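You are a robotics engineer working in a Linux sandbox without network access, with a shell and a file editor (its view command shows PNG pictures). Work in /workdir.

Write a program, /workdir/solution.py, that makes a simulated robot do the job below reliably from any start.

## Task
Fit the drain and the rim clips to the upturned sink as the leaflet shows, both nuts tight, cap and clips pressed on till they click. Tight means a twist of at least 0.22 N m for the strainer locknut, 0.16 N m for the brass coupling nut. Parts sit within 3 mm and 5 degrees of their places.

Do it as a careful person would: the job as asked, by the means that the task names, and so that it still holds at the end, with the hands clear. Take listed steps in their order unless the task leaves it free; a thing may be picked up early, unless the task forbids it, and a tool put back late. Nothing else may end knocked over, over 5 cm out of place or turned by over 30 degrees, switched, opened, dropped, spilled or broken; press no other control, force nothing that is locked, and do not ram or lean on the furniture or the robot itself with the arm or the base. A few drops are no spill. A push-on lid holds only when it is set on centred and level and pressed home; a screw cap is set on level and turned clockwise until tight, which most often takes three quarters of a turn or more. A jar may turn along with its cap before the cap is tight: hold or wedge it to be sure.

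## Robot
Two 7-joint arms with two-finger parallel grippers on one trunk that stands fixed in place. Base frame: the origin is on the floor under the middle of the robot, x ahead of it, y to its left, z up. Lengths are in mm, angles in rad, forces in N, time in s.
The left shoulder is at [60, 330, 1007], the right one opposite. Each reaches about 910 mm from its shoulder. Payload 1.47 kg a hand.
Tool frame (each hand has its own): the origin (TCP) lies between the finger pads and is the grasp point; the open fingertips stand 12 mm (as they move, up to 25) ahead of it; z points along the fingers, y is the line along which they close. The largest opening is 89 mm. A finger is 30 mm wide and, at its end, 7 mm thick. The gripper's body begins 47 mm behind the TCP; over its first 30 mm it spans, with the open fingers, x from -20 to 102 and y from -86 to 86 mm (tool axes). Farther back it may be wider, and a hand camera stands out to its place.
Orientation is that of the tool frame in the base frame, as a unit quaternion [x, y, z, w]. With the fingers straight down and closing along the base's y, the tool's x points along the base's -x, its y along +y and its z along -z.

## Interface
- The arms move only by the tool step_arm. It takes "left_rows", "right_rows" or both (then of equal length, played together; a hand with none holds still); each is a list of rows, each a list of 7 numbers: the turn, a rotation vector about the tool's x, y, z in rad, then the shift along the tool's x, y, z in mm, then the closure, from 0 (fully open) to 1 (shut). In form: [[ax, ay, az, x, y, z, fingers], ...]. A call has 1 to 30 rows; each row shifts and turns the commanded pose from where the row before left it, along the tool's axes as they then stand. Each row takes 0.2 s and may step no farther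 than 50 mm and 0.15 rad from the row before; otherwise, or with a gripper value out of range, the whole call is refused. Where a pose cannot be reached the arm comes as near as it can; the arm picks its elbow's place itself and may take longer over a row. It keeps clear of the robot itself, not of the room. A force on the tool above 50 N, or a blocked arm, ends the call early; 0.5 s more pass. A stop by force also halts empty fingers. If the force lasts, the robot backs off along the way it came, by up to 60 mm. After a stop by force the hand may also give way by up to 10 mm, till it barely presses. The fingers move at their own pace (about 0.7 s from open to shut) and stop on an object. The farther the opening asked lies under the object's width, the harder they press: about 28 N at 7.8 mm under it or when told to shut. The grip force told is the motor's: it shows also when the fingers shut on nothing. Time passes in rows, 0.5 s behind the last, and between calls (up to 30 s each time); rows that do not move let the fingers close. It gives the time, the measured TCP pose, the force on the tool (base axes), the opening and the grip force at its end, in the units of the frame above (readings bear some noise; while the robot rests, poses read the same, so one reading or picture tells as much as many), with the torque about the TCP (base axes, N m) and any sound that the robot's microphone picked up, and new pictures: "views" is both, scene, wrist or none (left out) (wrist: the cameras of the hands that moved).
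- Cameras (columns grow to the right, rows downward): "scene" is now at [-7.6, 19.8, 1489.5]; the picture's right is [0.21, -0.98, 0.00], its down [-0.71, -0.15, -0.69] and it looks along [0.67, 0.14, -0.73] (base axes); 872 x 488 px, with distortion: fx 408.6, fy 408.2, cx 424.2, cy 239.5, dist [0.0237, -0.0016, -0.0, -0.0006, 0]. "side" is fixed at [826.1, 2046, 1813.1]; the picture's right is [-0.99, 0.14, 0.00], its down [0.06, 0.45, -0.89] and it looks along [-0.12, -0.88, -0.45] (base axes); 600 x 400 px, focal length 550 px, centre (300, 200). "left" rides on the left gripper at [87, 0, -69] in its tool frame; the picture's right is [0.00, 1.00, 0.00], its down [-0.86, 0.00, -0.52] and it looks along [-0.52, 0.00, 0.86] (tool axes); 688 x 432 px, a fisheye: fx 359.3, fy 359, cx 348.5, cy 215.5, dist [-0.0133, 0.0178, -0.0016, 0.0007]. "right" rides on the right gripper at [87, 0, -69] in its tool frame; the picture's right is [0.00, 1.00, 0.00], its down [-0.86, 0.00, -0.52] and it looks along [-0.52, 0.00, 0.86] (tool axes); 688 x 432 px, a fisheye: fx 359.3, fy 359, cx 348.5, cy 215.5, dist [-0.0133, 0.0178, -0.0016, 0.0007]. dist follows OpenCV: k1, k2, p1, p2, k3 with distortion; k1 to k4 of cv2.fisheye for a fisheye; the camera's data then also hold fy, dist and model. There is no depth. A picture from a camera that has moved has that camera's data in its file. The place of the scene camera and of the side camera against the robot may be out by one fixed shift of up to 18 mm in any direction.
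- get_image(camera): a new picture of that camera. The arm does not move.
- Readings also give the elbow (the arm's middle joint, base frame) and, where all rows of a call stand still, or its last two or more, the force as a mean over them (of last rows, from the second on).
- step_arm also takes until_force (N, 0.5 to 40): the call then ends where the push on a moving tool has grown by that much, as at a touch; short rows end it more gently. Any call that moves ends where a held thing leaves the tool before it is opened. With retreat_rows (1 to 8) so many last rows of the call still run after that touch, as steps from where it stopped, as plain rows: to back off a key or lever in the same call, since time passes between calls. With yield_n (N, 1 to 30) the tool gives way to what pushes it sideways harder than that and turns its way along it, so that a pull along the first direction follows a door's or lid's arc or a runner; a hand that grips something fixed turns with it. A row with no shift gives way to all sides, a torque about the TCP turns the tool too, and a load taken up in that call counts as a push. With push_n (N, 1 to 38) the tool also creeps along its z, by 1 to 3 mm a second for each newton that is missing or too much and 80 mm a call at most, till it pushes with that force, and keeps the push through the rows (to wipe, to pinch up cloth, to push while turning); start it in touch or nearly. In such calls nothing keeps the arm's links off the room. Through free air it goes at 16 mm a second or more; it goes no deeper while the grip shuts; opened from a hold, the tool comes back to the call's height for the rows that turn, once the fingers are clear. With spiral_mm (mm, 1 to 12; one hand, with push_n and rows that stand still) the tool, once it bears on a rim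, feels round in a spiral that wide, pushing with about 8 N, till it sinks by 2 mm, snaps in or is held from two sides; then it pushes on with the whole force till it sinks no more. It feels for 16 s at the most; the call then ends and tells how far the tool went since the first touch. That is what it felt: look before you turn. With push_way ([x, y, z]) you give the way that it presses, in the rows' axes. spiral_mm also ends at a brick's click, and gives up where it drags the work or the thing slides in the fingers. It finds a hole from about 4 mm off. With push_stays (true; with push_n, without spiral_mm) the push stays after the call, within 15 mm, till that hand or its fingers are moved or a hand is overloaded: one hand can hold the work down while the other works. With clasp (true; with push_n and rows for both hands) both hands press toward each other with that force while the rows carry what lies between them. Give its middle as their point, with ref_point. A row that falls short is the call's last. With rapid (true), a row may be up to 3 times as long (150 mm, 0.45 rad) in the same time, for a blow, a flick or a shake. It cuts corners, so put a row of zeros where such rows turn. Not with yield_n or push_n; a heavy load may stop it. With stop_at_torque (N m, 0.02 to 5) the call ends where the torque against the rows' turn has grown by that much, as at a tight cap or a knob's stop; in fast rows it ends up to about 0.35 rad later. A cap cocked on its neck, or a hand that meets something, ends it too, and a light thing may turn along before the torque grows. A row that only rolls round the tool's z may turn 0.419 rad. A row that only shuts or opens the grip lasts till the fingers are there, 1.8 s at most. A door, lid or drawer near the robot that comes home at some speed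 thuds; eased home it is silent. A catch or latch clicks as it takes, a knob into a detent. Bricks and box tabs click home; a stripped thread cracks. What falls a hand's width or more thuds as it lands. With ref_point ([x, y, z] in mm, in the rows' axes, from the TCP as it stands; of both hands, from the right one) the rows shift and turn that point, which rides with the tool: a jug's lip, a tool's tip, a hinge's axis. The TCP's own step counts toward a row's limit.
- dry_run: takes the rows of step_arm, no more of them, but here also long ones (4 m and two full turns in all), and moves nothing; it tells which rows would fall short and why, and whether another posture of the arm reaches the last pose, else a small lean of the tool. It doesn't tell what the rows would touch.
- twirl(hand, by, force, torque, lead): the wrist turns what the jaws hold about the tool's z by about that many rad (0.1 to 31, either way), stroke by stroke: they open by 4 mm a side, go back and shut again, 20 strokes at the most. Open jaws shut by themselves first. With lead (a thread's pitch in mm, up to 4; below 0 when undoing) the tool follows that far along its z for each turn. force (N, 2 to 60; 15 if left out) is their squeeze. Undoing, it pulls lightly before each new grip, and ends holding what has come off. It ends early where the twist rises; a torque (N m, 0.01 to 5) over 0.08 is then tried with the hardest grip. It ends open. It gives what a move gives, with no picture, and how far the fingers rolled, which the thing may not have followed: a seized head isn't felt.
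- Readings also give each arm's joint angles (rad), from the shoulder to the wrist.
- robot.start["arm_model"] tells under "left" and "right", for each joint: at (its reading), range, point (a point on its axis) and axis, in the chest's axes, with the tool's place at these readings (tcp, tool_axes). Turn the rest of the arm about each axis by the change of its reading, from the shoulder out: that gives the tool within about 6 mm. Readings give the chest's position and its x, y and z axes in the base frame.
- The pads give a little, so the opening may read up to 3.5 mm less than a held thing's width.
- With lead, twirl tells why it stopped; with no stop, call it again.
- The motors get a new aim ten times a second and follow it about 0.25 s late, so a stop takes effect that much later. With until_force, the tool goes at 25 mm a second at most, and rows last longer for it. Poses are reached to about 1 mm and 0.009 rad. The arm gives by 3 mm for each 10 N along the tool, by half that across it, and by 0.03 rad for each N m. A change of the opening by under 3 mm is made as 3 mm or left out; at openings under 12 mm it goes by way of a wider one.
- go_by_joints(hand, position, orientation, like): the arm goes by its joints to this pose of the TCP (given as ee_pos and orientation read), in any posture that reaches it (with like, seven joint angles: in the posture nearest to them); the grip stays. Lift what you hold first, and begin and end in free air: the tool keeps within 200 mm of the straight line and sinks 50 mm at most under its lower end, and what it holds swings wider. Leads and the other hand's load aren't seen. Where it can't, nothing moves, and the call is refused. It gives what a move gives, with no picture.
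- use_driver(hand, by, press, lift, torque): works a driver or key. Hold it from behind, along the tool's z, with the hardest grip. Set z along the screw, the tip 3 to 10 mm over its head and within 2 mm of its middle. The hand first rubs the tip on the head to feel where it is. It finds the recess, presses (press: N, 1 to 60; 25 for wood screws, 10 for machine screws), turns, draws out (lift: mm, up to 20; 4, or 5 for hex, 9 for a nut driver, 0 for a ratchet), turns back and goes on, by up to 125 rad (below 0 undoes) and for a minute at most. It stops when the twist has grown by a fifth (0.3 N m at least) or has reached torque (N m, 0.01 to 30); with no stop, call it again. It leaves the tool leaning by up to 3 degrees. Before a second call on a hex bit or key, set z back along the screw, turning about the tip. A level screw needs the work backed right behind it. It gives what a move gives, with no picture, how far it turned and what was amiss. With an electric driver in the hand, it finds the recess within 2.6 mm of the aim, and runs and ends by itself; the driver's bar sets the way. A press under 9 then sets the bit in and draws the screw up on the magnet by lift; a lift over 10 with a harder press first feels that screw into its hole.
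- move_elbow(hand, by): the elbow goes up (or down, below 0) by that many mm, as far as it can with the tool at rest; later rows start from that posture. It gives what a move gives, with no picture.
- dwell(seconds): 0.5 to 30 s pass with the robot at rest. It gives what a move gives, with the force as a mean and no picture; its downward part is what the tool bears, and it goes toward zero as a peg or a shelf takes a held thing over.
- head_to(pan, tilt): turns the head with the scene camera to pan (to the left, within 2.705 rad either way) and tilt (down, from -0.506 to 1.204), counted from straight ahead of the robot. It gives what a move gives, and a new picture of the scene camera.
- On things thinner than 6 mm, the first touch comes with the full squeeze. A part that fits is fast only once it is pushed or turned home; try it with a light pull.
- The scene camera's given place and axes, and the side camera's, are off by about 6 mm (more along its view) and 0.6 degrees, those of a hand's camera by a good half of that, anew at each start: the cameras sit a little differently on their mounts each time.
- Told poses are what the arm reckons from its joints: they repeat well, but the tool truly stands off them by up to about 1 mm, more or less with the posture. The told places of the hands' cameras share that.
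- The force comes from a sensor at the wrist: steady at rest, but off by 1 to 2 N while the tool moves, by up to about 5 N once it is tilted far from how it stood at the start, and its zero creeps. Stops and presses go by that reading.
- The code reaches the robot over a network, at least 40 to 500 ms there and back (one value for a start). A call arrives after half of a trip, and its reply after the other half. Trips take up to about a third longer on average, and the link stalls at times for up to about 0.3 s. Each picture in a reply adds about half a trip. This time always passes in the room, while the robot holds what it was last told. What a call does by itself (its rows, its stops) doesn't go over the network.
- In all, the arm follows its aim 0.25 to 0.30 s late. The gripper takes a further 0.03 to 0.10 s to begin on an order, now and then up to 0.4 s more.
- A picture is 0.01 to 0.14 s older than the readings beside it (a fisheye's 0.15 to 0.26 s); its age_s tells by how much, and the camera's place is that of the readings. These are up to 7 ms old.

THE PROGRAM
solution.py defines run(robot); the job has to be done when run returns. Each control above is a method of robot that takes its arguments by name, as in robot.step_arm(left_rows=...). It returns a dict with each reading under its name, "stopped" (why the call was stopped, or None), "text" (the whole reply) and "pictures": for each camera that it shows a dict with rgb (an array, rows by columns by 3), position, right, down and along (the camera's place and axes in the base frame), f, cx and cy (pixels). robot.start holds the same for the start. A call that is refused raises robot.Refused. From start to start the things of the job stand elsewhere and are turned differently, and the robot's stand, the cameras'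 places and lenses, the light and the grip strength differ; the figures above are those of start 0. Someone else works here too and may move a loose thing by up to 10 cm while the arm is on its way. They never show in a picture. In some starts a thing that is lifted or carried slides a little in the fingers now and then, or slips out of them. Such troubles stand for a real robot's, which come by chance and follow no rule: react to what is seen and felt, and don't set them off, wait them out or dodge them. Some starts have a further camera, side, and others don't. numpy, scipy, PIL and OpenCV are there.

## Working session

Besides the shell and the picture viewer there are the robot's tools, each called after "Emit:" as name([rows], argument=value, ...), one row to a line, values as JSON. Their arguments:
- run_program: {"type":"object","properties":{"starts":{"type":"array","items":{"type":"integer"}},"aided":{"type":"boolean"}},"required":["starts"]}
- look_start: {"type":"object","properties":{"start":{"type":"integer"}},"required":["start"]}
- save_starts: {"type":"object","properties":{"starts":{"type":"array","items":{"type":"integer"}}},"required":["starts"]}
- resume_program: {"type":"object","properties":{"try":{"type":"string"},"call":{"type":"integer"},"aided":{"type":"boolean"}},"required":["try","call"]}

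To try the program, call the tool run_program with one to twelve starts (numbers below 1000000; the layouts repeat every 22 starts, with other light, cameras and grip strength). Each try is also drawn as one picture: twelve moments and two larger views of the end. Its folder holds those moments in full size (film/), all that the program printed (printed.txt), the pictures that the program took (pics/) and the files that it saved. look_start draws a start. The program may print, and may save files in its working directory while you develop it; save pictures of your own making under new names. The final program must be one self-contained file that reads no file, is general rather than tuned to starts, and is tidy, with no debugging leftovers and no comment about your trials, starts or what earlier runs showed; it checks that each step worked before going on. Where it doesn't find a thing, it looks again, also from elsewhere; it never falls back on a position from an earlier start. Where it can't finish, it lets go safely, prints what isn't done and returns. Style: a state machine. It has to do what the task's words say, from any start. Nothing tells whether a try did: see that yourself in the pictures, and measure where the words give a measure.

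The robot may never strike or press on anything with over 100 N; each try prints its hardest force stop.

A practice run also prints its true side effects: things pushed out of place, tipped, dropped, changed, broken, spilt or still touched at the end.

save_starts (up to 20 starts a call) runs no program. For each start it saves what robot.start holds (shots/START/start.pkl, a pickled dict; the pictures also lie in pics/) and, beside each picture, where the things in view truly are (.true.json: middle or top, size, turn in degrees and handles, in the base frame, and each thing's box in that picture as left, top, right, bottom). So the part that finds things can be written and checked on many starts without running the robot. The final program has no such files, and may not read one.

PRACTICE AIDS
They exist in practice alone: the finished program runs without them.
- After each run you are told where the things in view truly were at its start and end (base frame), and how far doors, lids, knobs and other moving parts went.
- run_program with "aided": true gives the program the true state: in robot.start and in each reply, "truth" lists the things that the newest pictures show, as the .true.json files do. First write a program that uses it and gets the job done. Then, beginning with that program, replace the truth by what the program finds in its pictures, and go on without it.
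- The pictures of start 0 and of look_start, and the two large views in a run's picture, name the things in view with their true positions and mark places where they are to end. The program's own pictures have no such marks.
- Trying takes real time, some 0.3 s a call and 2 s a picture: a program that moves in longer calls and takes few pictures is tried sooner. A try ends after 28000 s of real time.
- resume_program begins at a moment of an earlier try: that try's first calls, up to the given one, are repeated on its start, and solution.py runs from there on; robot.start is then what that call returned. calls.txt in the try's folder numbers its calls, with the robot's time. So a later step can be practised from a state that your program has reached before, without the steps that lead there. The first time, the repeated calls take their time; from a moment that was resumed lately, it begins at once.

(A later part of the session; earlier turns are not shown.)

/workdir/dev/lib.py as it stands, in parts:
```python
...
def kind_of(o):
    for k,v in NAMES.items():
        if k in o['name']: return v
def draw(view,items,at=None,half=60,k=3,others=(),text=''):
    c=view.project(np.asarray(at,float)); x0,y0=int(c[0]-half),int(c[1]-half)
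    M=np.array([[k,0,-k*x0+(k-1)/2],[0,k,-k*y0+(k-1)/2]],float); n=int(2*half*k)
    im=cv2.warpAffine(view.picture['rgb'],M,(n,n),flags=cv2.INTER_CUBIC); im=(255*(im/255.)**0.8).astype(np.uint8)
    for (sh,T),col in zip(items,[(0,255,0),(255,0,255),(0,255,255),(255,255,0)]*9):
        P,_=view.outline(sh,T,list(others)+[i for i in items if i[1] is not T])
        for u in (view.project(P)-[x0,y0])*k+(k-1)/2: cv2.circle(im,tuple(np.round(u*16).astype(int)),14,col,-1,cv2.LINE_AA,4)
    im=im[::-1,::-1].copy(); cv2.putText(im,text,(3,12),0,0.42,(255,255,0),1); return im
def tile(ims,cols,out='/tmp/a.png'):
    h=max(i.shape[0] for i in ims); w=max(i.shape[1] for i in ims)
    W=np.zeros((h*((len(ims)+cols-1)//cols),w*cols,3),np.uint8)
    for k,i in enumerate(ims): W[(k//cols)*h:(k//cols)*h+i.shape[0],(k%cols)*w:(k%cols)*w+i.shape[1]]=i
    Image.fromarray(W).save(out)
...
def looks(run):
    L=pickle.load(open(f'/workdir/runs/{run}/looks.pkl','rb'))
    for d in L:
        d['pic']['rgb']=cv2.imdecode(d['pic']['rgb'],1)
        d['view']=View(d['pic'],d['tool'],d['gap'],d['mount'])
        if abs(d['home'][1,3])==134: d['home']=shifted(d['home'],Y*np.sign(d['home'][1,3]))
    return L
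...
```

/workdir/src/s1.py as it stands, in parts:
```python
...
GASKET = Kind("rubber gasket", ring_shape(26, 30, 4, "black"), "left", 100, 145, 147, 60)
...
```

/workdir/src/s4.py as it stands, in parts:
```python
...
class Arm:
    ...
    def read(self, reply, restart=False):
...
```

```bash
cd /workdir && cat > /tmp/v14.py <<'EOF'
exec(open('/workdir/dev/lib.py').read())
ims=[]
for s,sel in((8,('inspect','plan')),(40,('inspect','plan')),(5,('inspect',))):
    L=looks('017_start%d'%s); c=0; seen=set()
    for d in L:
        if d['state'] in sel and c<(3 if s!=5 else 2) and (d['state']=='inspect' and c<2 or d['state']=='plan'):
            t=[o for o in d['truth'] if kind_of(o) is GASKET][0]; c+=1
            ims.append(draw(d['view'],[],at=t['centre'],half=105 if d['state']=='inspect' else 70,k=1.8 if d['state']=='inspect' else 2.7,text='%d %d %s z%d tilt %s'%(s,d['n'],d['state'],t['centre'][2],t['tilt'])))
            print(t)
tile(ims,4)
EOF
python3 /tmp/v14.py
```

```text
{'name': 'rubber drain gasket', 'centre': [711.0, 81.0, 873.0], 'size': [60.0, 60.0, 4.0], 'yaw': -66.0, 'tilt': 14, 'foot_top_z': [861.0, 885.0]}
{'name': 'rubber drain gasket', 'centre': [711.0, 81.0, 870.0], 'size': [60.0, 60.0, 4.0], 'yaw': -65.0, 'tilt': 22, 'foot_top_z': [852.0, 888.0]}
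{'name': 'rubber drain gasket', 'centre': [711.0, 81.0, 870.0], 'size': [60.0, 60.0, 4.0], 'yaw': -65.0, 'tilt': 22, 'foot_top_z': [852.0, 888.0]}
{'name': 'rubber drain gasket', 'centre': [712.0, 131.0, 876.0], 'size': [60.0, 60.0, 4.0], 'yaw': -103.0, 'tilt': 5, 'foot_top_z': [870.0, 882.0]}
{'name': 'rubber drain gasket', 'centre': [711.0, 131.0, 871.0], 'size': [60.0, 60.0, 4.0], 'yaw': -100.0, 'tilt': 20, 'foot_top_z': [857.0, 885.0]}
{'name': 'rubber drain gasket', 'centre': [711.0, 131.0, 871.0], 'size': [60.0, 60.0, 4.0], 'yaw': -100.0, 'tilt': 20, 'foot_top_z': [857.0, 885.0]}
{'name': 'rubber drain gasket', 'centre': [711.0, 179.0, 880.0], 'size': [60.0, 60.0, 4.0], 'yaw': -104.0, 'tilt': 8, 'foot_top_z': [872.0, 887.0]}
{'name': 'rubber drain gasket', 'centre': [710.0, 180.0, 854.0], 'size': [60.0, 60.0, 4.0], 'yaw': -104.0, 'tilt': 0, 'foot_top_z': [852.0, 856.0]}
```

View /tmp/a.png

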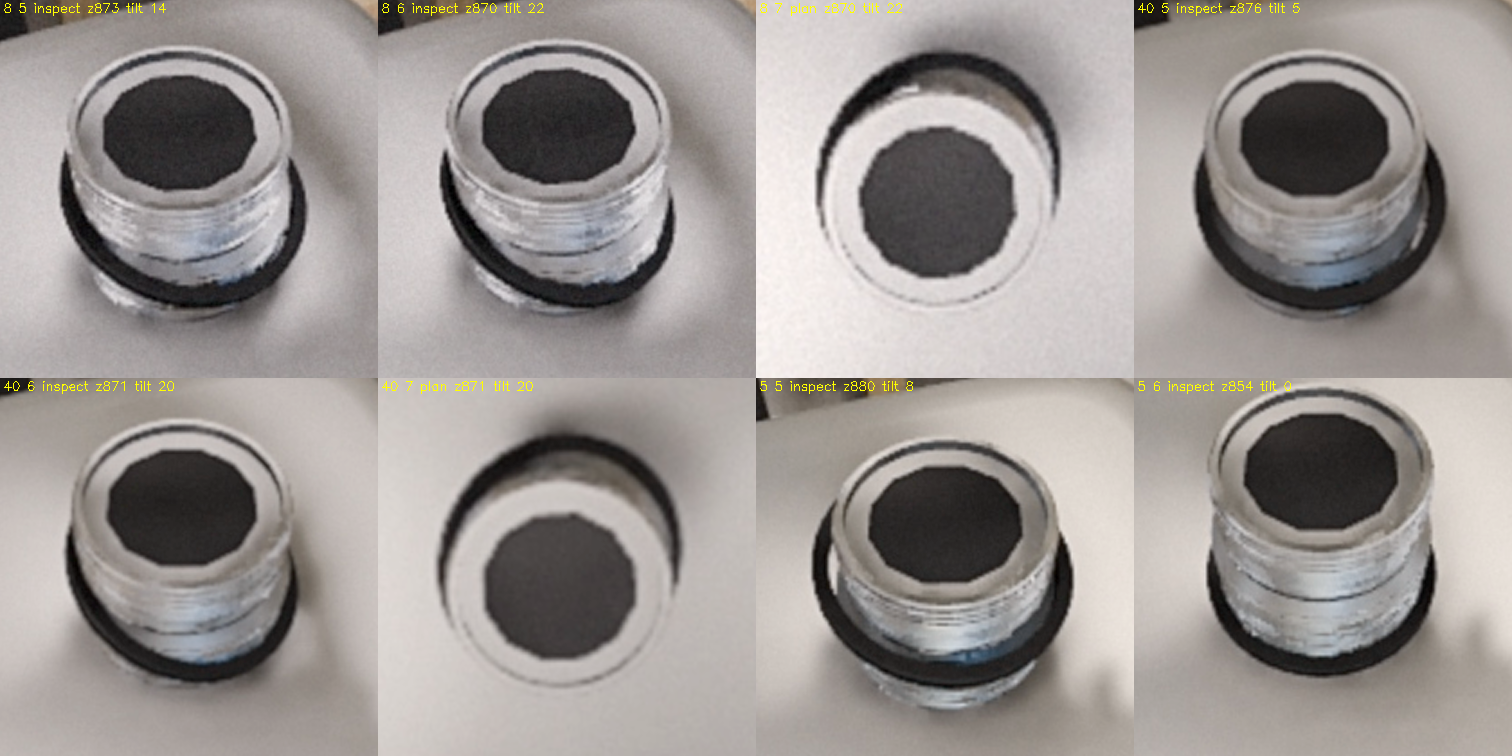

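```bash
cd /workdir && sed -n '/sits askew/,$p' runs/017_start4/printed.txt | cut -c1-170 | head -24; grep -h "shut" runs/017_start*/printed.txt | sort | uniq -c | sort -rn | head -5; grep -h -A3 "wind_locknut" runs/013_start[017]/printed.txt | cut -c1-150
```

```text
!! rubber gasket, inspect: it sits askew
90 recover
94 plan
   look 8 l [638.7 151.4 991.6] -17/35/0 q [-0.3  0.1  0.3 -0.1]
   study rubber gasket [710.7 129.2 860.2] sl 12 sc 0.80 err [ 0.7  0.2 -9.8] tilt 20
!! rubber gasket, plan: there is no way to get hold of it
99 recover
103 plan
   look 9 l [638.7 151.5 979.8] -17/35/0 q [-0.3  0.1  0.3 -0.1]
   study rubber gasket [710.4 128.8 862.8] sl 17 sc 0.81 err [ 0.4 -0.2 -7.2] tilt 20
106 approach left 32/13/11 w 60.00000000000001 c 2.5 stage
   look 10 l [713.8 120.5 941.7] 32/13/10 q [-0.5  0.1  1.4  0.9]
   study rubber gasket [709.5 129.2 865.9] sl 23 sc 0.67 err [-0.5  0.2 -4.1] tilt 20
112 grasp
   feel left 0.0 [714.1 127.9 882.5] f [-0.6  1.3  0.6]  
   shut 60.00000000000001 58.8
120 set_down
   > 124.3 ['stops so far: 1, the hardest at 67 N'] stopped in row 17 (left hand): the force on the tool passed its limit at 67 N (the readings are from after the stop); 
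!! rubber gasket, set_down: stopped in row 17 (left hand): the force on the tool passed its limit at 67 N (the readings are from after the stop); the commanded pose is no
124 recover
   > 126.0 ['stops so far: 1, the hardest at 67 N'] 
126 set_down
   > 127.8 ['stops so far: 2, the hardest at 67 N'] stopped in row 5 (left hand): the force on the tool passed its limit at 61 N (the readings are from after the stop); t
!! rubber gasket, set_down: stopped in row 5 (left hand): the force on the tool passed its limit at 61 N (the readings are from after the stop); the commanded pose is now
      8    shut 8.5 8.4
      3    shut 8.5 8.3
      1    shut 8.5 8.5
      1    shut 60.00000000000001 60.0
      1    shut 60.00000000000001 58.8
240 wind_locknut
   feel left 0.0 [710.9 128.5 892.6] f [-0.4 -0.6 -0.4]  
   shut 59.00000000000001 59.1
   > 356.6  the twist at the wrist rose to the torque asked for
--
156 wind_locknut
   feel left 0.0 [710.6 129.4 891.2] f [0.3 0.1 0.1]  
   shut 59.00000000000001 59.3
   > 272.7  the twist at the wrist rose to the torque asked for
--
200 wind_locknut
   feel left 0.0 [712.6 130.7 891.2] f [-0.3 -0.4 -0.3]  
   shut 59.00000000000001 59.2
   > 313.8  the twist at the wrist rose to the torque asked for
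```

```bash
cd /workdir && ls src dev runs | head -120 && cat src/s1.py
```

```text
dev:
base.py
e1.py
e10.py
e11.py
e2.py
e3.py
e4.py
e5.py
e6.py
e7.py
e8.py
e9.py
geo.py
hooks.py
layouts.py
lib.py
m0.pkl
mk.sh
mont.py
mounts.pkl
pr.sh
show.py
smoke.py

runs:
003_start0
004_start0
005_start0
006_start0
007_start0
007_start1
007_start7
008_start0
008_start1
008_start15
008_start7
009_start0
009_start1
009_start15
009_start2
009_start3
009_start4
009_start7
010_start0
010_start1
010_start13
010_start15
010_start18
010_start2
010_start21
010_start3
010_start4
010_start5
010_start7
010_start8
011_start8
012_start0
013_start0
013_start1
013_start13
013_start18
013_start3
013_start5
013_start7
013_start8
014_start5
015_start5
016_start0
017_start1
017_start13
017_start18
017_start2
017_start27
017_start35
017_start4
017_start40
017_start5
017_start7
017_start8
017_start9

src:
s1.py
s2.py
s3.py
s4.py
s5.py
"""Fits the drain and the rim clips to an upturned sink, in the leaflet's order.

Parts are found by fitting their outlines to the pictures of the hand cameras.
A state machine (class Job) fetches each one, sets it on, fastens and checks it.
Lengths are in mm, forces in N, angles in rad unless a name or a note says degrees.
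"""
from dataclasses import dataclass, field
from functools import lru_cache
from itertools import product

import cv2
import numpy as np
from numpy.lib.stride_tricks import sliding_window_view
from scipy.ndimage import gaussian_filter1d, maximum_filter1d
from scipy.spatial.transform import Rotation

X, Y, Z = np.eye(3)
DEG = np.pi / 180


# ---------------------------------------------------------------- poses

def turn(vector):
    """The rotation matrix of a rotation vector."""
    return cv2.Rodrigues(np.asarray(vector, float))[0]


def turn_of(matrix):
    return Rotation.from_matrix(matrix[:3, :3]).as_rotvec()


def pose(place=(0, 0, 0), axes=None):
    result = np.eye(4)
    result[:3, 3] = place
    if axes is not None:
        result[:3, :3] = axes
    return result


def inverse(at):
    return pose(-at[:3, :3].T @ at[:3, 3], at[:3, :3].T)


def apply(at, points):
    return np.asarray(points, float) @ at[:3, :3].T + at[:3, 3]


def shifted(at, by):
    return pose(at[:3, 3] + by, at[:3, :3])


def turned(at, vector, pivot):
    spin = turn(vector)
    return pose(pivot + spin @ (at[:3, 3] - pivot), spin @ at[:3, :3])


def length(vector):
    return float(np.linalg.norm(vector))


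def unit(vectors):
    return vectors / (np.linalg.norm(vectors, axis=-1, keepdims=True) + 1e-9)


def wrap(angle):
    return (angle + np.pi) % (2 * np.pi) - np.pi


def is_near(at, other):
    change = inverse(at) @ other
    return length(change[:3, 3]) < 12 and length(turn_of(change)) < 25 * DEG


def slant(at):
    """The angle between a pose's z and the vertical."""
    return float(np.arccos(np.clip(at[2, 2], -1, 1)))


def tool_axes(heading, tilt, lean=0.0):
    """Fingers down and the camera toward heading; tilt raises the fingers that way."""
    return turn(heading * Z) @ turn(lean * X) @ turn(-tilt * Y) @ np.diag([1.0, -1.0, -1.0])


def tool_angles(at):
    """The heading, tilt and lean that tool_axes takes."""
    heading, lean = np.arctan2(at[0, 1], -at[1, 1]), np.arcsin(np.clip(-at[2, 1], -1, 1))
    fingers = (turn(heading * Z) @ turn(lean * X)).T @ at[:3, 2]
    return np.array([heading, np.arctan2(fingers[0], -fingers[2]), lean])


# ---------------------------------------------------------------- solids

GRAZE = 0.15    # a line of sight that cuts a solid by less than this still passes


def spaced(low, high, step):
    return np.linspace(low, high, int(np.ceil((high - low) / step)) + 1)


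def span(eye, rays, low, high):
    """Where rays enter and leave a slab, as shares of their length."""
    rays = np.where(np.abs(rays) < 1e-9, 1e-9, rays)
    first, second = (low + GRAZE - eye) / rays, (high - GRAZE - eye) / rays
    return np.minimum(first, second), np.maximum(first, second)


class Box:
    def __init__(self, low, high, rounded=0.0):
        self.low, self.high = np.minimum(low, high) * 1.0, np.maximum(low, high) * 1.0
        self.rounded = rounded

    def distance(self, points):
        out = np.maximum(self.low - points, points - self.high) + self.rounded
        return (np.linalg.norm(np.maximum(out, 0), axis=-1)
                + np.minimum(out.max(-1), 0) - self.rounded)

    def hides(self, eye, points):
        enter, leave = span(eye, points - eye, self.low, self.high)
        return np.maximum(enter.max(-1), 0) < np.minimum(leave.min(-1), 1)

    def roof(self, points):
        inside = ((points[..., :2] >= self.low[:2]) & (points[..., :2] <= self.high[:2])).all(-1)
        return np.where(inside, self.high[2], -BOARD_THICK)

    def skin(self, step):
        axes = [spaced(low, high, step) for low, high in zip(self.low, self.high)]
        grid = np.stack(np.meshgrid(*axes), -1).reshape(-1, 3)
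        return grid[((grid == self.low) | (grid == self.high)).any(1)]

    def edges(self, step):
        corners = [np.array(c) for c in product(*zip(self.low, self.high))]
        return [line(a, b, step) for a, b in product(corners, corners)
                if (a != b).sum() == 1 and (a <= b).all()]


class Tube:
    """A ring or, with no bore, a cylinder about z."""

    def __init__(self, bore, radius, foot, top):
        self.bore, self.radius, self.foot, self.top = bore, radius, foot, top

    def distance(self, points):
        r = np.hypot(points[..., 0], points[..., 1])
        across = np.maximum(r - self.radius, self.bore - r) if self.bore else r - self.radius
        along = np.maximum(self.foot - points[..., 2], points[..., 2] - self.top)
        return (np.hypot(np.maximum(across, 0), np.maximum(along, 0))
                + np.minimum(np.maximum(across, along), 0))

    def hides(self, eye, points):
        rays = points - eye
        enter, leave = span(eye[2], rays[:, 2], self.foot, self.top)
        enter, leave, flat = np.maximum(enter, 0), np.minimum(leave, 1), rays[:, :2]
        nearest = np.clip(-(flat @ eye[:2]) / ((flat ** 2).sum(1) + 1e-9), enter, leave)
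        r = np.linalg.norm(eye[:2] + np.stack([nearest, enter, leave])[..., None] * flat, axis=-1)
        return (enter < leave) & (r[0] < self.radius - GRAZE) & (r.max(0) > self.bore + GRAZE)

    def roof(self, points):
        return np.where(np.hypot(points[..., 0], points[..., 1]) <= self.radius, self.top, -BOARD_THICK)

    def skin(self, step):
        return np.concatenate([circle(self.radius, z, step)[:, :3]
                               for z in spaced(self.foot, self.top, step)])

    def flanks(self, eye, step):
        """The two lines along which the side is seen edge on."""
        half = np.arccos(min(1.0, self.radius / (length(eye[:2]) + 1e-9)))
        angles = np.arctan2(eye[1], eye[0]) + np.array([-half, half]) if half else []
        feet = [self.radius * np.array([np.cos(a), np.sin(a), 0]) for a in angles]
        return [line(f + self.foot * Z, f + self.top * Z, step) for f in feet]


def line(start, end, step):
    """Outline points are rows of a place and a tangent."""
    start, way = np.asarray(start, float), np.subtract(end, start)
    count = max(1, round(length(way) / step))
    shares = (np.arange(count)[:, None] + 0.5) / count
    return np.hstack([start + shares * way, np.tile(unit(way), (count, 1))])


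def circle(radius, z, step):
    count = 4 * max(2, round(np.pi * radius / step / 2))
    angle = np.arange(count) * 2 * np.pi / count
    cos, sin, zero = np.cos(angle), np.sin(angle), 0 * angle
    return np.stack([radius * cos, radius * sin, zero + z, -sin, cos, zero], 1)


class Shape:
    """Solids, the edges that show in a picture, and points of a known colour."""

    def __init__(self, solids, edges=(), flanked=(), colours=None):
        self.solids, self.edges, self.flanked = list(solids), list(edges), list(flanked)
        self.colours = colours or {}

    def distance(self, points):
        return np.min([solid.distance(points) for solid in self.solids], axis=0)

    def hides(self, eye, points):
        return np.any([solid.hides(eye, points) for solid in self.solids], axis=0)

    def outline(self, eye):
        flanks = [side for tube in self.flanked for side in tube.flanks(eye, 2.5)]
        return np.concatenate(self.edges + flanks)


# ---------------------------------------------------------------- the gripper

WIDEST = 88.8
CAMERA_PLACE = np.array([86.6, 0.0, -69.4])
CAMERA_AXES = np.array([[0, 1, 0], [-0.8566, 0, -0.516], [-0.516, 0, 0.8566]]).T
PAD_HALF, PAD_THICK, PAD_LONG = 15.0, 7.7, 26.0


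def tip_of(gap):
    """How far the fingertips stand ahead of the TCP at an opening."""
    return float(np.sqrt(55 ** 2 - (gap / 2 - 8.3) ** 2) - 29.8)


def finger_boxes(gap):
    tip, inner = tip_of(gap), gap / 2
    return [Box([-PAD_HALF, side * inner, tip - back], [PAD_HALF, side * (inner + thick), tip - front])
            for side in (1, -1) for thick, front, back in ((PAD_THICK, 0, 18), (14, 18, 40))]


def link_boxes(gap):
    return [Box([-16, side * min(gap / 2, 20), -47], [16, side * (gap / 2 + 33), tip_of(gap) - 40])
            for side in (1, -1)]


@lru_cache(maxsize=None)
def gripper_points(gap):
    """Points on the fingers and their links, and on the body and the wrist, in the tool frame."""
    half = gap / 2 + 41
    fingers = [box.skin(5) for box in finger_boxes(gap)] + [box.skin(10) for box in link_boxes(gap)]
    body = [Box([-20, -half, -77], [40, half, -47]).skin(20), Box([40, -35, -95], [102, 35, -47]).skin(20),
            Tube(0, 52, -260, -77).skin(30)]
    return np.concatenate(fingers), np.concatenate(body)


def finger_outline(gap):
    """The edges of the fingertips that stand out against the room."""
    tip, half, edges = tip_of(gap) - 1.1, 14.77, []
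    for side in (1, -1):
        inner, outer = side * (gap / 2 + 0.29), side * (gap / 2 + 7.91)
        for start, end, step in (([-half, inner, tip - 28], [-half, inner, tip - 4], 2),
                                 ([4 - half, inner, tip], [half - 4, inner, tip], 2),
                                 ([half, inner + 2 * side, tip], [half, outer - side, tip], 1),
                                 ([half, outer, tip - 2], [half, outer, tip - 10], 1.4)):
            edges.append(line(start, end, step) * [1, 1, 1, side, side, side])
    return np.concatenate(edges)


# ---------------------------------------------------------------- the kit

# Heights are counted from the board's top, places from the middle of the sink.
BOARD_TOP, BOARD_THICK, BOARD_HALF = 752.0, 12.0, (165.0, 430.0)
FLANGE_HALF, FLANGE_TOP, BASIN_TOP = 147.0, 3.0, 100.0
THREAD_TOP, SEAT, DRAIN_TOP = 123.0, 142.0, 145.0
MOUTH = [(15.9, SEAT + 0.6), (21, DRAIN_TOP), (23, DRAIN_TOP)]    # radius and height of its rims
TABS = [np.array([x, y, FLANGE_TOP]) for y in (-135.0, 135.0) for x in (60.0, -60.0)]


def tab_box(place):
    return Box(place - [16, 1.5, 0], place + [16, 1.5, 12])


def bench_shape():
    """The bench, the board, its rails for the rings and its brackets for the sink."""
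    solids = [Box([-190, -800, -60], [500, 640, -BOARD_THICK]),
              Box([-BOARD_HALF[0], -BOARD_HALF[1], -60], [*BOARD_HALF, 0])]
    for (x, y, half), side in product(((-120, 215, 33), (-120, 307, 33), (-25, 215, 33),
                                       (-25, 307, 25)), (12, -12)):
        solids.append(Box([x - half, y + side - 3, -20], [x + half, y + side + 3, 8]))
    for corner in product((1, -1), (1, -1), (1,)):
        solids += [Box(np.multiply(corner, low), np.multiply(corner, [160, 160, 10]))
                   for low in ([150, 118, -20], [118, 150, -20])]
    return Shape(solids)


def sink_shape():
    half, top = FLANGE_HALF, FLANGE_TOP
    drain = [Tube(16, 25.3, BASIN_TOP - 20, THREAD_TOP), Tube(15.9, 23, THREAD_TOP - 5, SEAT),
             Tube(21, 23, SEAT - 5, DRAIN_TOP)]
    solids = [Box([-half, -half, -20], [half, half, top]),
              Box([-110, -110, -40], [110, 110, BASIN_TOP], 14)] + drain + [tab_box(t) for t in TABS]
    corners = [np.array([x, y, top]) for x, y in ((half, half), (-half, half),
                                                  (-half, -half), (half, -half))]
    rim = [line(a + 0.1 * (b - a), b + 0.1 * (a - b), 4)
           for a, b in zip(corners, corners[1:] + corners[:1])]
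    mouth = [circle(radius, z, 2) for radius, z in MOUTH]
    return Shape(solids, rim + mouth, colours={"dim": circle(10, SEAT + 1, 3)[:, :3]})


BENCH, SINK = bench_shape(), sink_shape()
GRID = np.stack(np.meshgrid(np.arange(-200, 201), np.arange(-450, 451), indexing="ij"), -1)
ROOF = BOARD_TOP + np.max([solid.roof(GRID) for solid in BENCH.solids + SINK.solids], axis=0)
GROUND = np.dstack([cv2.erode(ROOF, np.ones((5, 5))), cv2.dilate(ROOF, np.ones((3, 3)))])
LEAFLET = Shape([Box([235, -260, -20], [400, 260, 260])])


def round_shape(tubes, circles, colours, flanked=None):
    """colours names, for each colour, circles that lie in faces of that colour."""
    patches = {name: np.concatenate([circle(r, z, 7)[:, :3] for r, z in rings])
               for name, rings in colours.items()}
    return Shape(tubes, [circle(r, z, 2.5) for r, z in circles],
                 tubes if flanked is None else flanked, patches)


def ring_shape(bore, radius, height, colour):
    middle = (bore + radius) / 2
    faces = [(middle, 0), (middle, height), (bore, height / 2), (radius, height / 2)]
    return round_shape([Tube(bore, radius, 0, height)], product((bore, radius), (0, height)),
                       {colour: faces})


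def clip_shape():
    body = Box([-13.9, -6.5, 0], [13.9, 6.5, 25.8])
    shank, head = Tube(0, 2.5, 25.8, 39), Tube(0, 3.7, 39, 42)
    faces = body.skin(5)
    faces = faces[((faces == body.low) | (faces == body.high)).sum(1) == 1]
    screw = np.concatenate([circle(2.5, z, 2)[:, :3] for z in (30, 34, head.top)])
    corners = [turn(60 * k * DEG * Z) @ (4.3 * X) for k in range(7)]
    hexagon = [line(a + z * Z, b + z * Z, 1.5)
               for a, b in zip(corners, corners[1:]) for z in (head.foot, head.top)]
    return Shape([body, shank, head], body.edges(2.5) + hexagon, [shank],
                 {"slate": faces, "steel": screw})


@dataclass(eq=False)
class Kind:
    """A kind of part: what it looks like, how it may lie, and where it belongs."""
    name: str
    shape: Shape
    hand: str                # the hand on whose side it is laid out
    home: float              # the height of its foot once it is fitted
    entry: float             # the height of its foot where it meets what it goes onto
    deep: float              # the height of its foot below which it has surely gone on
    stand_off: float         # from how far back the camera sees past it to that place
    rests: tuple = (0,)      # how far it may be tipped over when it lies loose, in degrees
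    is_round: bool = True
    skin: np.ndarray = field(init=False)

    def __post_init__(self):
        self.skin = np.concatenate([solid.skin(3.5) for solid in self.shape.solids])
        self.height = self.skin[:, 2].max()
        self.radius = np.hypot(self.skin[:, 0], self.skin[:, 1]).max()
        self.middle = Z * self.height / 2
        self.reach = max(self.radius, self.height / 2)

    def spun_like(self, at, other):
        """Of the poses that look the same as one, that which is nearest to another."""
        spins = [at @ pose(axes=turn(spin * DEG * Z)) for spin in range(0, 360, 2 if self.is_round else 180)]
        return max(spins, key=lambda spun: np.trace(spun[:3, :3].T @ other[:3, :3]))


GASKET = Kind("rubber gasket", ring_shape(26, 30, 4, "black"), "left", 100, 145, 147, 60)
FIBRE = Kind("fibre ring", ring_shape(26, 30, 2, "red"), "left", 104, 145, 120, 60)
LOCKNUT = Kind("locknut", ring_shape(25.9, 29.5, 13.5, "steel"), "left", 106, 145, 120, 60)
WASHER = Kind("flanged washer", round_shape(
    [Tube(14.4, 20.6, 0, 3), Tube(14.4, 16.6, 0, 12)],
    [(14.4, 0), (20.6, 0), (20.6, 3), (14.4, 12), (16.6, 12)],
    {"steel": [(17.5, 0), (18.6, 3), (15.5, 12), (16.6, 7)]}), "left", 142, 145, 143.3, 55, (0, 180))
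TAILPIECE = Kind("tailpiece", round_shape(
    [Tube(17, 18.9, 0, 75), Tube(17, 20.5, 0, 2)],
    [(17, 0), (20.5, 0), (17, 75), (18.9, 75)],
    {"steel": [(18, 75), (18.7, 0)], "dim": [(5, 72), (11, 72), (11, 3)]}),
    "right", 146, 154, 151.5, 95, (0, 90, 180))
BRASS_NUT = Kind("coupling nut", round_shape(
    [Tube(23.8, 27.3, 0, 17), Tube(19.3, 27.3, 15, 17)],
    [(23.8, 0), (27.3, 0), (19.3, 17), (27.3, 17)],
    {"brass": [(21.5, 17), (25, 17), (25.3, 0), (27.3, 8)]}), "right", 134, 221, 148, 65, (0, 90, 180))
CAP = Kind("cap", round_shape(
    [Tube(19.5, 22.3, 0, 17), Tube(0, 22.3, 13, 17)],
    [(19.5, 0), (22.3, 0), (22.3, 17)],
    {"orange": [(6, 17), (13, 17), (19, 17), (21, 0), (22.3, 8), (10, 13)]}),
    "right", 208, 221, 213, 65, (0, 90, 180))
CLIP = Kind("rim clip", clip_shape(), "", FLANGE_TOP, 15, 10, 42, is_round=False)
DRAIN_PARTS = [GASKET, FIBRE, LOCKNUT, WASHER, TAILPIECE, BRASS_NUT, CAP]


def landmark(kind, place):
    """The edges, in the sink's frame, of what a part goes onto at a place."""
    if kind is CLIP:
        rim = np.array([0, np.sign(place[1]) * FLANGE_HALF, FLANGE_TOP])
        return Shape([], tab_box(place).edges(2) + [line(rim - 112 * X, rim + 112 * X, 4)])
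    if kind is TAILPIECE:
        rims = [(14.4, kind.entry), (16.6, kind.entry), (23, DRAIN_TOP)]
    elif kind.entry > DRAIN_TOP:
        rims = [(17, kind.entry), (18.9, kind.entry)]
    else:
        rims = MOUTH
    return Shape([], [circle(radius, z, 1.5) for radius, z in rims])
```

```bash
cd /workdir && cat src/s4.py
```

```text
# ---------------------------------------------------------------- the arms

class Trouble(Exception):
    """A step did not go as planned."""


class Dropped(Trouble):
    """The held part has left the fingers."""


class Arm:
    """One arm: where it was told to be (aim), where it is (at), and what it holds."""

    def __init__(self, robot, hand):
        self.robot, self.hand = robot, hand
        self.side = 1 if hand == "left" else -1
        self.shoulder = np.add(robot.start["chest position"], [60, 330 * self.side, 0])
        self.closure, self.mount, self.clicks, self.parked = 0.0, None, 0, False
        self.held = None    # the part in the fingers, with its pose in the tool frame
        self.width = 0.0    # and its width between the pads
        self.read(robot.start, restart=True)

    def read(self, reply, restart=False):
        def reading(name):
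            return np.array(reply[f"{self.hand}_{name}"], float)
        self.reply, self.stopped = reply, reply.get("stopped")
        self.at = pose(reading("ee_pos"), Rotation.from_quat(reading("orientation")).as_matrix())
        self.force, self.joints = reading("contact_force"), reading("joint angles")
        self.gap = float(reading("finger_gap"))
        self.clicks += any(sound in row for row in reply["text"].splitlines()
                           if row.startswith("heard") for sound in ("snap", "click"))
        if restart or self.stopped or "commanded pose is now" in reply["text"]:
            self.aim = self.at
        if self.held and (self.gap < self.width - 5 or "left the tool" in (self.stopped or "")):
            self.held = None
            raise Dropped("it slipped out of the fingers")

    def follow(self, path, about=(0, 0, 0), **options):
        """Steps through tool poses, one a row. Tells whether it got to the end."""
        self.parked = False
        for first in range(0, len(path), 30):
            rows = []
            for goal in path[first:first + 30]:
                step = inverse(self.aim) @ goal
                rows.append([*turn_of(step).tolist(), *(apply(step, about) - about).tolist(), self.closure])
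                self.aim = goal
            if any(about):
                options["ref_point"] = [float(value) for value in about]
            self.read(self.robot.step_arm(**{self.hand + "_rows": rows}, **options))
            if self.stopped:
                return False
        return True

    def move(self, goal, pace=20, **options):
        """Goes straight to a pose, by pace mm a row."""
        way, spin = goal[:3, 3] - self.aim[:3, 3], turn_of(goal @ inverse(self.aim))
        count = int(max(length(way) / pace, length(spin) / 0.13)) + 1
        return self.follow([pose(self.aim[:3, 3] + way * share, turn(spin * share) @ self.aim[:3, :3])
                            for share in np.arange(1, count + 1) / count], **options)

    def shift(self, way, pace=20, **options):
        return self.move(shifted(self.aim, way), pace, **options)

    def is_there(self):
        """Whether the tool stands where it was sent. If not, rows go on from where it stands."""
        miss = inverse(self.aim) @ self.at
        if length(miss[:3, 3]) < 3 and length(turn_of(miss)) < 3 * DEG:
            return True
        self.aim = self.at
        return False

    def withdraw(self, goal):
        """Comes away from a touch or a push, to a pose in free air."""
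        for _ in range(4):
            if self.move(self.within_reach(goal), 12) and self.is_there():
                return
        raise Trouble("the hand does not come free")

    def bring(self, point, place):
        """Corrects the aim until a point of the tool frame stands at a place."""
        for _ in range(2):
            miss = place - apply(self.at, point)
            if length(miss) > 8:
                raise Trouble("the arm fell short")
            if length(miss[:2]) < 0.35 and abs(miss[2]) < 0.8:
                break
            self.shift(miss)

    def wait(self, rows=1, **options):
        return self.follow([self.aim] * rows, **options)

    def open_to(self, gap):
        self.closure = float(np.clip(1 - gap / WIDEST, 0, 1))

    def let_go(self, gap):
        self.held = None
        self.open_to(gap)
        self.wait()

    def look(self):
        self.wait(views="wrist")
        picture = self.reply["pictures"][self.hand]
        if self.mount is None:
            self.mount = find_mount(View(picture, self.at, self.gap, np.zeros(6)))
        return View(picture, self.at, self.gap, self.mount)

    def press(self, force, depth):
        """Pushes straight down, steering against the arm's sideways give, and eases off again.

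        Ends at the force, at the depth, or at a click. Returns the way that the aim took.
        """
        start, idle, clicks, went = self.at, self.force, self.clicks, -Z
        for _ in range(16):
            push = self.force - idle
            if push[2] > force - 1.5 or start[2, 3] - self.at[2, 3] > depth or self.clicks > clicks:
                break
            steer = 0.8 * (start - self.at)[:2, 3] + 0.3 * push[:2]
            way = np.append(np.clip(steer, -3, 3), -np.clip(force - push[2], 2, 4.5))
            went = went + way
            level = turn(0.7 * turn_of(start @ inverse(self.at)))
            if not self.move(pose(self.aim[:3, 3] + way, level @ self.aim[:3, :3])):
                break
        self.move(shifted(start, min(self.at[2, 3] - start[2, 3], 0) * Z), 12)
        return went

    def push(self, force, way):
        """Lets the tool creep along a way until it pushes with a force."""
        self.wait(8, push_n=force, push_way=(unit(way) @ self.aim[:3, :3]).tolist())
        self.aim = self.at

    def feel(self, goal, force=4):
        """Goes gently toward a pose, as far as the first touch. Returns what is left of the way."""
        self.move(goal, 5, until_force=force)
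        return length((goal - self.at)[:3, 3]) if self.stopped else 0.0

    def shut(self, width):
        """Grips something of a known width."""
        self.open_to(width - 10)
        self.wait()
        if abs(self.gap - width) > 4.5:
            raise Trouble("the fingers did not get hold of it")

    def wrist(self, tool):
        return tool[:3, 3] - 247 * tool[:3, 2] - self.shoulder

    def slack(self, tool):
        """How much farther out the arm could reach."""
        wrist = self.wrist(tool)
        along = wrist @ tool[:3, 2]
        return 648.9 - np.hypot(np.sqrt(wrist @ wrist - along ** 2) - 76, along)

    def within_reach(self, tool, spare=3):
        """A pose, drawn back toward the shoulder as far as the arm needs."""
        for _ in range(3):
            tool = shifted(tool, unit(self.wrist(tool) * [1, 1, 0]) * min(self.slack(tool) - spare, 0))
        return tool

    def bearing(self, place):
        return np.arctan2(*(place - self.shoulder)[1::-1])

    def twist(self, tool):
        """The tool's heading, counted from the one that leaves the wrist untwisted."""
        return wrap(tool_angles(tool)[0] - self.bearing(tool[:3, 3]))

    def is_wound_up(self):
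        return abs(self.joints[2]) > 2.0 or abs(self.joints[4]) > 1.9

    def swing_to(self, goal):
        """Goes to a pose in free air by the joints, ending in an easy posture."""
        like = [-self.side * float(self.bearing(goal[:3, 3])), 0.3, 0, 1.6, 0, 0.7, 0]
        try:
            self.read(self.robot.go_by_joints(
                hand=self.hand, position=goal[:3, 3].tolist(), like=like,
                orientation=Rotation.from_matrix(goal[:3, :3]).as_quat().tolist()))
            self.aim = goal
        except self.robot.Refused:
            self.move(goal, 40)


def outlook(target, heading, tilt, distance):
    """The tool pose that shows a target just clear of the fingertips."""
    axes = tool_axes(heading, tilt)
    sight = axes @ [-np.sin(24 * DEG), 0, np.cos(24 * DEG)]
    return pose(target - distance * sight - axes @ CAMERA_PLACE, axes)


# ---------------------------------------------------------------- planning

class Relief:
    """Height maps of what the gripper has to keep off, all of which stands on the bench."""
    CORNER = np.array([-330, -800])
    CELLS = (700, 1600)

    def __init__(self, scene, without=None):
        self.back = inverse(scene.board)
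        fixed, loose = np.full((2, *self.CELLS), BOARD_TOP - BOARD_THICK, np.float32)
        for shape, at in [(BENCH, scene.board), (LEAFLET, scene.board)] + scene.assembly():
            for solid in shape.solids:
                self.draw(fixed, apply(at, solid.skin(9)))
        for part in scene.loose:
            if part is not without:
                self.draw(loose, apply(part.at, part.kind.skin))
        self.close = np.maximum(self.widened(fixed, 1), self.widened(loose, 3))
        if without:
            self.draw(loose, apply(without.at, without.kind.skin))
        self.wide = self.widened(np.maximum(fixed, loose), 10) + 4

    def cells(self, points):
        cells = np.round(apply(self.back, points)[:, :2] - self.CORNER).astype(np.int32)
        return np.clip(cells, 0, np.subtract(self.CELLS, 1)).astype(np.int32)

    def draw(self, heights, points):
        mask = np.zeros(self.CELLS, np.uint8)
        cv2.fillConvexPoly(mask, cv2.convexHull(self.cells(points)[:, ::-1].copy()), 1)
        np.maximum(heights, points[:, 2].max(), out=heights, where=mask > 0)

    @staticmethod
    def widened(heights, by):
        return cv2.dilate(heights, cv2.getStructuringElement(cv2.MORPH_ELLIPSE, (2 * by + 1,) * 2))

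    def sunk(self, heights, points):
        return float((heights[tuple(self.cells(points).T)] - points[:, 2]).max())

    def lift(self, tool, *gaps):
        """How far the gripper, at these openings, has to be raised to touch nothing."""
        return max(self.sunk(heights, apply(tool, points)) for gap in gaps
                   for heights, points in zip((self.close, self.wide), gripper_points(round(gap))))

    def route(self, arm, goal):
        """Tool poses that lead from the arm's aim, over everything, to a goal."""
        points = [*gripper_points(round(arm.gap)), *gripper_points(round(WIDEST * (1 - arm.closure)))]
        points = np.concatenate(points + ([apply(arm.held.at, arm.held.kind.skin)] if arm.held else []))
        ends = np.array([[*at[:3, 3], arm.bearing(at[:3, 3]) + arm.twist(at), *tool_angles(at)[1:]]
                         for at in (arm.aim, goal)])
        scale = np.array([1, 1, 1, 200, 200, 200]) / (26 if arm.held else 40)
        stations = np.linspace(*ends, int(length((ends[1] - ends[0]) * scale) * 4) + 3)

        def tool(station):
            return pose(station[:3], tool_axes(*station[3:]))
        for _ in range(2):
            safe = np.array([s[2] + self.sunk(self.wide, apply(tool(s), points)) + 6 for s in stations])
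            safe = maximum_filter1d(safe, 5)
            safe = np.minimum(np.maximum.accumulate(safe), np.maximum.accumulate(safe[::-1])[::-1])
            stations[:, 2] = np.maximum(stations[:, 2], safe)
            stations[:, :3] = [arm.within_reach(tool(s))[:3, 3] for s in stations]
        stations = np.vstack([ends[0], stations, ends[1]])
        steps = np.diff(stations, axis=0) * scale * [1, 1, 1.4, 1, 1, 1]
        rows = np.maximum(np.linalg.norm(steps[:, :3], axis=1),
                          np.abs(np.diff(stations[:, 3:], axis=0)).sum(1) / 0.14)
        rows = np.append(0, np.cumsum(rows + 1e-6))
        marks = np.linspace(0, rows[-1], int(rows[-1]) + 2)[1:]
        return [tool(s) for s in np.transpose([np.interp(marks, rows, column) for column in stations.T])]


@dataclass
class Grip:
    """A way to hold a part: the tool's pose in the part's frame."""
    tool: np.ndarray
    width: float
    cost: float = 0.0
    spare: float = 0.0    # how much higher it may be taken where the ground is in the way


def grip(spin, tilt, back, height, width, aside=0.0, **options):
    place = turn(spin * DEG * Z) @ [-back, aside, height]
    return Grip(pose(place, tool_axes(spin * DEG, tilt * DEG)), width, **options)


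def fitting_grips(kind):
    """The grips in which a part can be put in its place."""
    if kind is CLIP:
        return [grip(spin, 60, 23.1, 29, 28, spare=2) for spin in (90, 270)]
    ways = {
        GASKET: [dict(tilt=0, back=0, height=25.6, width=8.5, aside=s * 25.7, spare=1.5) for s in (1, -1)],
        FIBRE: [dict(tilt=0, back=0, height=tip_of(60) - 2.5, width=60, spare=3.2)],
        LOCKNUT: [dict(tilt=0, back=0, height=tip_of(59) + 2, width=59, spare=5)],
        WASHER: [dict(tilt=6, back=2.6, height=tip_of(33) + 5.6, width=33, spare=2)],
        TAILPIECE: [dict(tilt=60, back=11.3, height=59.5, width=38, spare=6),
                    dict(tilt=45, back=9, height=66, width=38, spare=6, cost=2)],
        BRASS_NUT: [dict(tilt=60, back=11.3, height=25.5, width=54.5, spare=3)],
        CAP: [dict(tilt=60, back=10, height=26, width=44.6, spare=3),
              dict(tilt=45, back=3, height=28.6, width=44.6, spare=3, cost=2)]}
    return [grip(spin, **way) for way in ways[kind] for spin in range(0, 360, 15)]


def carrying_grips(kind):
    """All grips that will do to move a part or to turn it over."""
    spans = [(turn(90 * DEG * X), kind.middle, kind.height)]
    if kind is CLIP:
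        spans += [(np.eye(3), 13 * Z, 14), (turn(90 * DEG * Z), 13 * Z, 28)]
    else:
        spans += [(turn(spin * DEG * Z), kind.middle, 2 * kind.radius) for spin in range(0, 180, 30)]
    grips = []
    for (axes, centre, width), flip, swing, aside in product(spans, (0, 180), range(0, 360, 15), (-9, 0, 9)):
        axes = axes @ turn(swing * DEG * Y) @ turn(flip * DEG * Z)
        reach = max(tip_of(width) - max(6, min(kind.height, kind.radius) / 2), 5)
        grips.append(Grip(pose(centre - axes @ [aside, 0, reach], axes), width, abs(aside) / 20, 4))
    return grips


def strain(arm, tool, rise=25):
    """How awkward a tool pose is for an arm: infinite if it, or one that much higher, is out of reach."""
    slack, twist = min(arm.slack(tool), arm.slack(shifted(tool, rise * Z))), abs(arm.twist(tool))
    if slack < 5 or twist > 165 * DEG:
        return np.inf
    return (twist / 1.5) ** 2 + (max(25 - slack, 0) / 12) ** 2


def approach_to(tool):
    """From where the fingers close in on a pose, with the place in the camera's sight."""
    return shifted(tool, 30 * Z - 30 * tool[:3, 2])


@dataclass
class Hold:
    """A grip on a part at some pose: as it was wished for, and as the room allows it."""
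    wish: Grip
    grip: Grip
    opening: float
    cost: float


def hold(arm, relief, grip, at, exact=False):
    """How a grip can be had on a part at a pose, or None. Unless exact, it may be taken higher."""
    tool, best = at @ grip.tool, None
    _, tilt, lean = tool_angles(tool)
    if abs(lean) > 35 * DEG or not -50 * DEG < tilt < 80 * DEG:
        return None
    cost = grip.cost + strain(arm, tool) + 3 * abs(lean)
    for play in (16, 10) if np.isfinite(cost) else ():
        opening = min(grip.width + (play if grip.width > 10 else 0.75 * play), WIDEST)
        rise = max(relief.lift(tool, opening, grip.width) + 0.2, 0)
        taken = shifted(tool, (0 if exact else rise) * Z)
        way = (approach_to(taken) - taken)[:3, 3]
        if rise <= (1.0 if exact else grip.spare) and all(
                relief.lift(shifted(taken, share * way), opening) < 0 for share in (0.2, 0.5, 1)):
            tight = max(relief.lift(shifted(taken, side * 3 * tool[:3, 1]), opening) for side in (1, -1)) > 2
            found = Hold(grip, Grip(inverse(at) @ taken, grip.width), opening,
                         cost + rise / 3 + (16 - play) / 6 + 1.5 * tight)
            best = found if best is None or found.cost < best.cost else best
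    return best


def best_hold(arm, relief, grips, at):
    holds = [hold(arm, relief, grip, at) for grip in grips]
    return min(filter(None, holds), key=lambda found: found.cost, default=None)


def best_seat(arm, relief, kind, tool, place):
    """How a part is best turned to go onto its place, with the tool at a pose in its frame, or None.

    A clip may lean along its tab where the arm is too short otherwise.
    """
    spins, leans = (range(0, 360, 5), [0]) if kind.is_round else ((0, 180), range(0, 19, 3))
    best, least = None, np.inf
    for spin, lean in product(spins, leans):
        seat = turned(place @ pose(axes=turn(spin * DEG * Z)), -lean * DEG * place[:3, 1], place[:3, 3])
        seat = shifted(seat, (place[2, 3] - apply(seat, kind.skin)[:, 2].min()) * Z)
        cost = strain(arm, seat @ tool, kind.entry - kind.home + 8) + 0.4 * lean
        if cost < least and (kind.is_round or relief.lift(shifted(seat @ tool, Z), 28, 40) < 1.5):
            best, least = seat, cost
    return best


def best_press(arm, relief, top, gap):
    """The tool pose that sets the lower edge of the fingertips on a point, or None."""
    tools = [pose(top, tool_axes(heading * DEG, tilt * DEG)) @ pose([PAD_HALF - 0.2, 0, -tip_of(gap)])
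             for heading in range(-180, 180, 10) for tilt in (30, 40, 50, 60)]
    tools.sort(key=lambda tool: strain(arm, tool) + abs(tool_angles(tool)[1] - 40 * DEG))
    return next((tool for tool in tools if np.isfinite(strain(arm, tool))
                 and relief.lift(shifted(tool, 3 * Z), gap) < 0), None)


def free_places(scene, relief, kind, near):
    """Clear, level places on the board, those near a place first."""
    places = apply(scene.board, [(x, y, 0) for x in range(-105, 60, 20) for y in range(-390, 391, 20)])
    rings = np.concatenate([circle(share * kind.reach, 0, 6)[:, :3] for share in (0.5, 1)])
    free = [p for p in places if relief.sunk(relief.wide, p + rings) < 4.5]
    free.sort(key=lambda place: length(place - near))
    return [p.middle for p in distinct([Part(kind, pose(p), -i) for i, p in enumerate(free)], 45)]


def plan_shift(scene, relief, part, carriers, fitter):
    """How to put a part where, and so, that the fitter can get a fitting grip on it.

    Returns the arm that does it, its hold and the part's new pose; or None.
    """
    kind, grips = part.kind, fitting_grips(part.kind)
    ease = apply(scene.board, [-70, 270 * fitter.side, 0])
    options = []
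    for place, axes in product(free_places(scene, relief, kind, ease)[:10], ways_to_lie(kind)):
        at = scene.settled(kind, place, axes)
        then = best_hold(fitter, relief, grips, at)
        if then:
            options.append((then.cost + slant(at) * kind.is_round, at))
    options.sort(key=lambda option: option[0])
    for arm in carriers:
        holds = [hold(arm, relief, grip, part.at) for grip in carrying_grips(kind)]
        best, least = None, np.inf
        for first in sorted(filter(None, holds), key=lambda found: found.cost)[:40]:
            for cost, at in options:
                if first.cost + cost >= least:
                    break
                for spin in range(0, 360, 30) if kind.is_round else (0,):
                    spun = at @ pose(axes=turn(spin * DEG * Z))
                    last = hold(arm, relief, first.grip, spun, exact=True)
                    if last and first.cost + cost + last.cost < least:
                        best, least = (arm, first, spun), first.cost + cost + last.cost
        if best:
            return best
    return None
```

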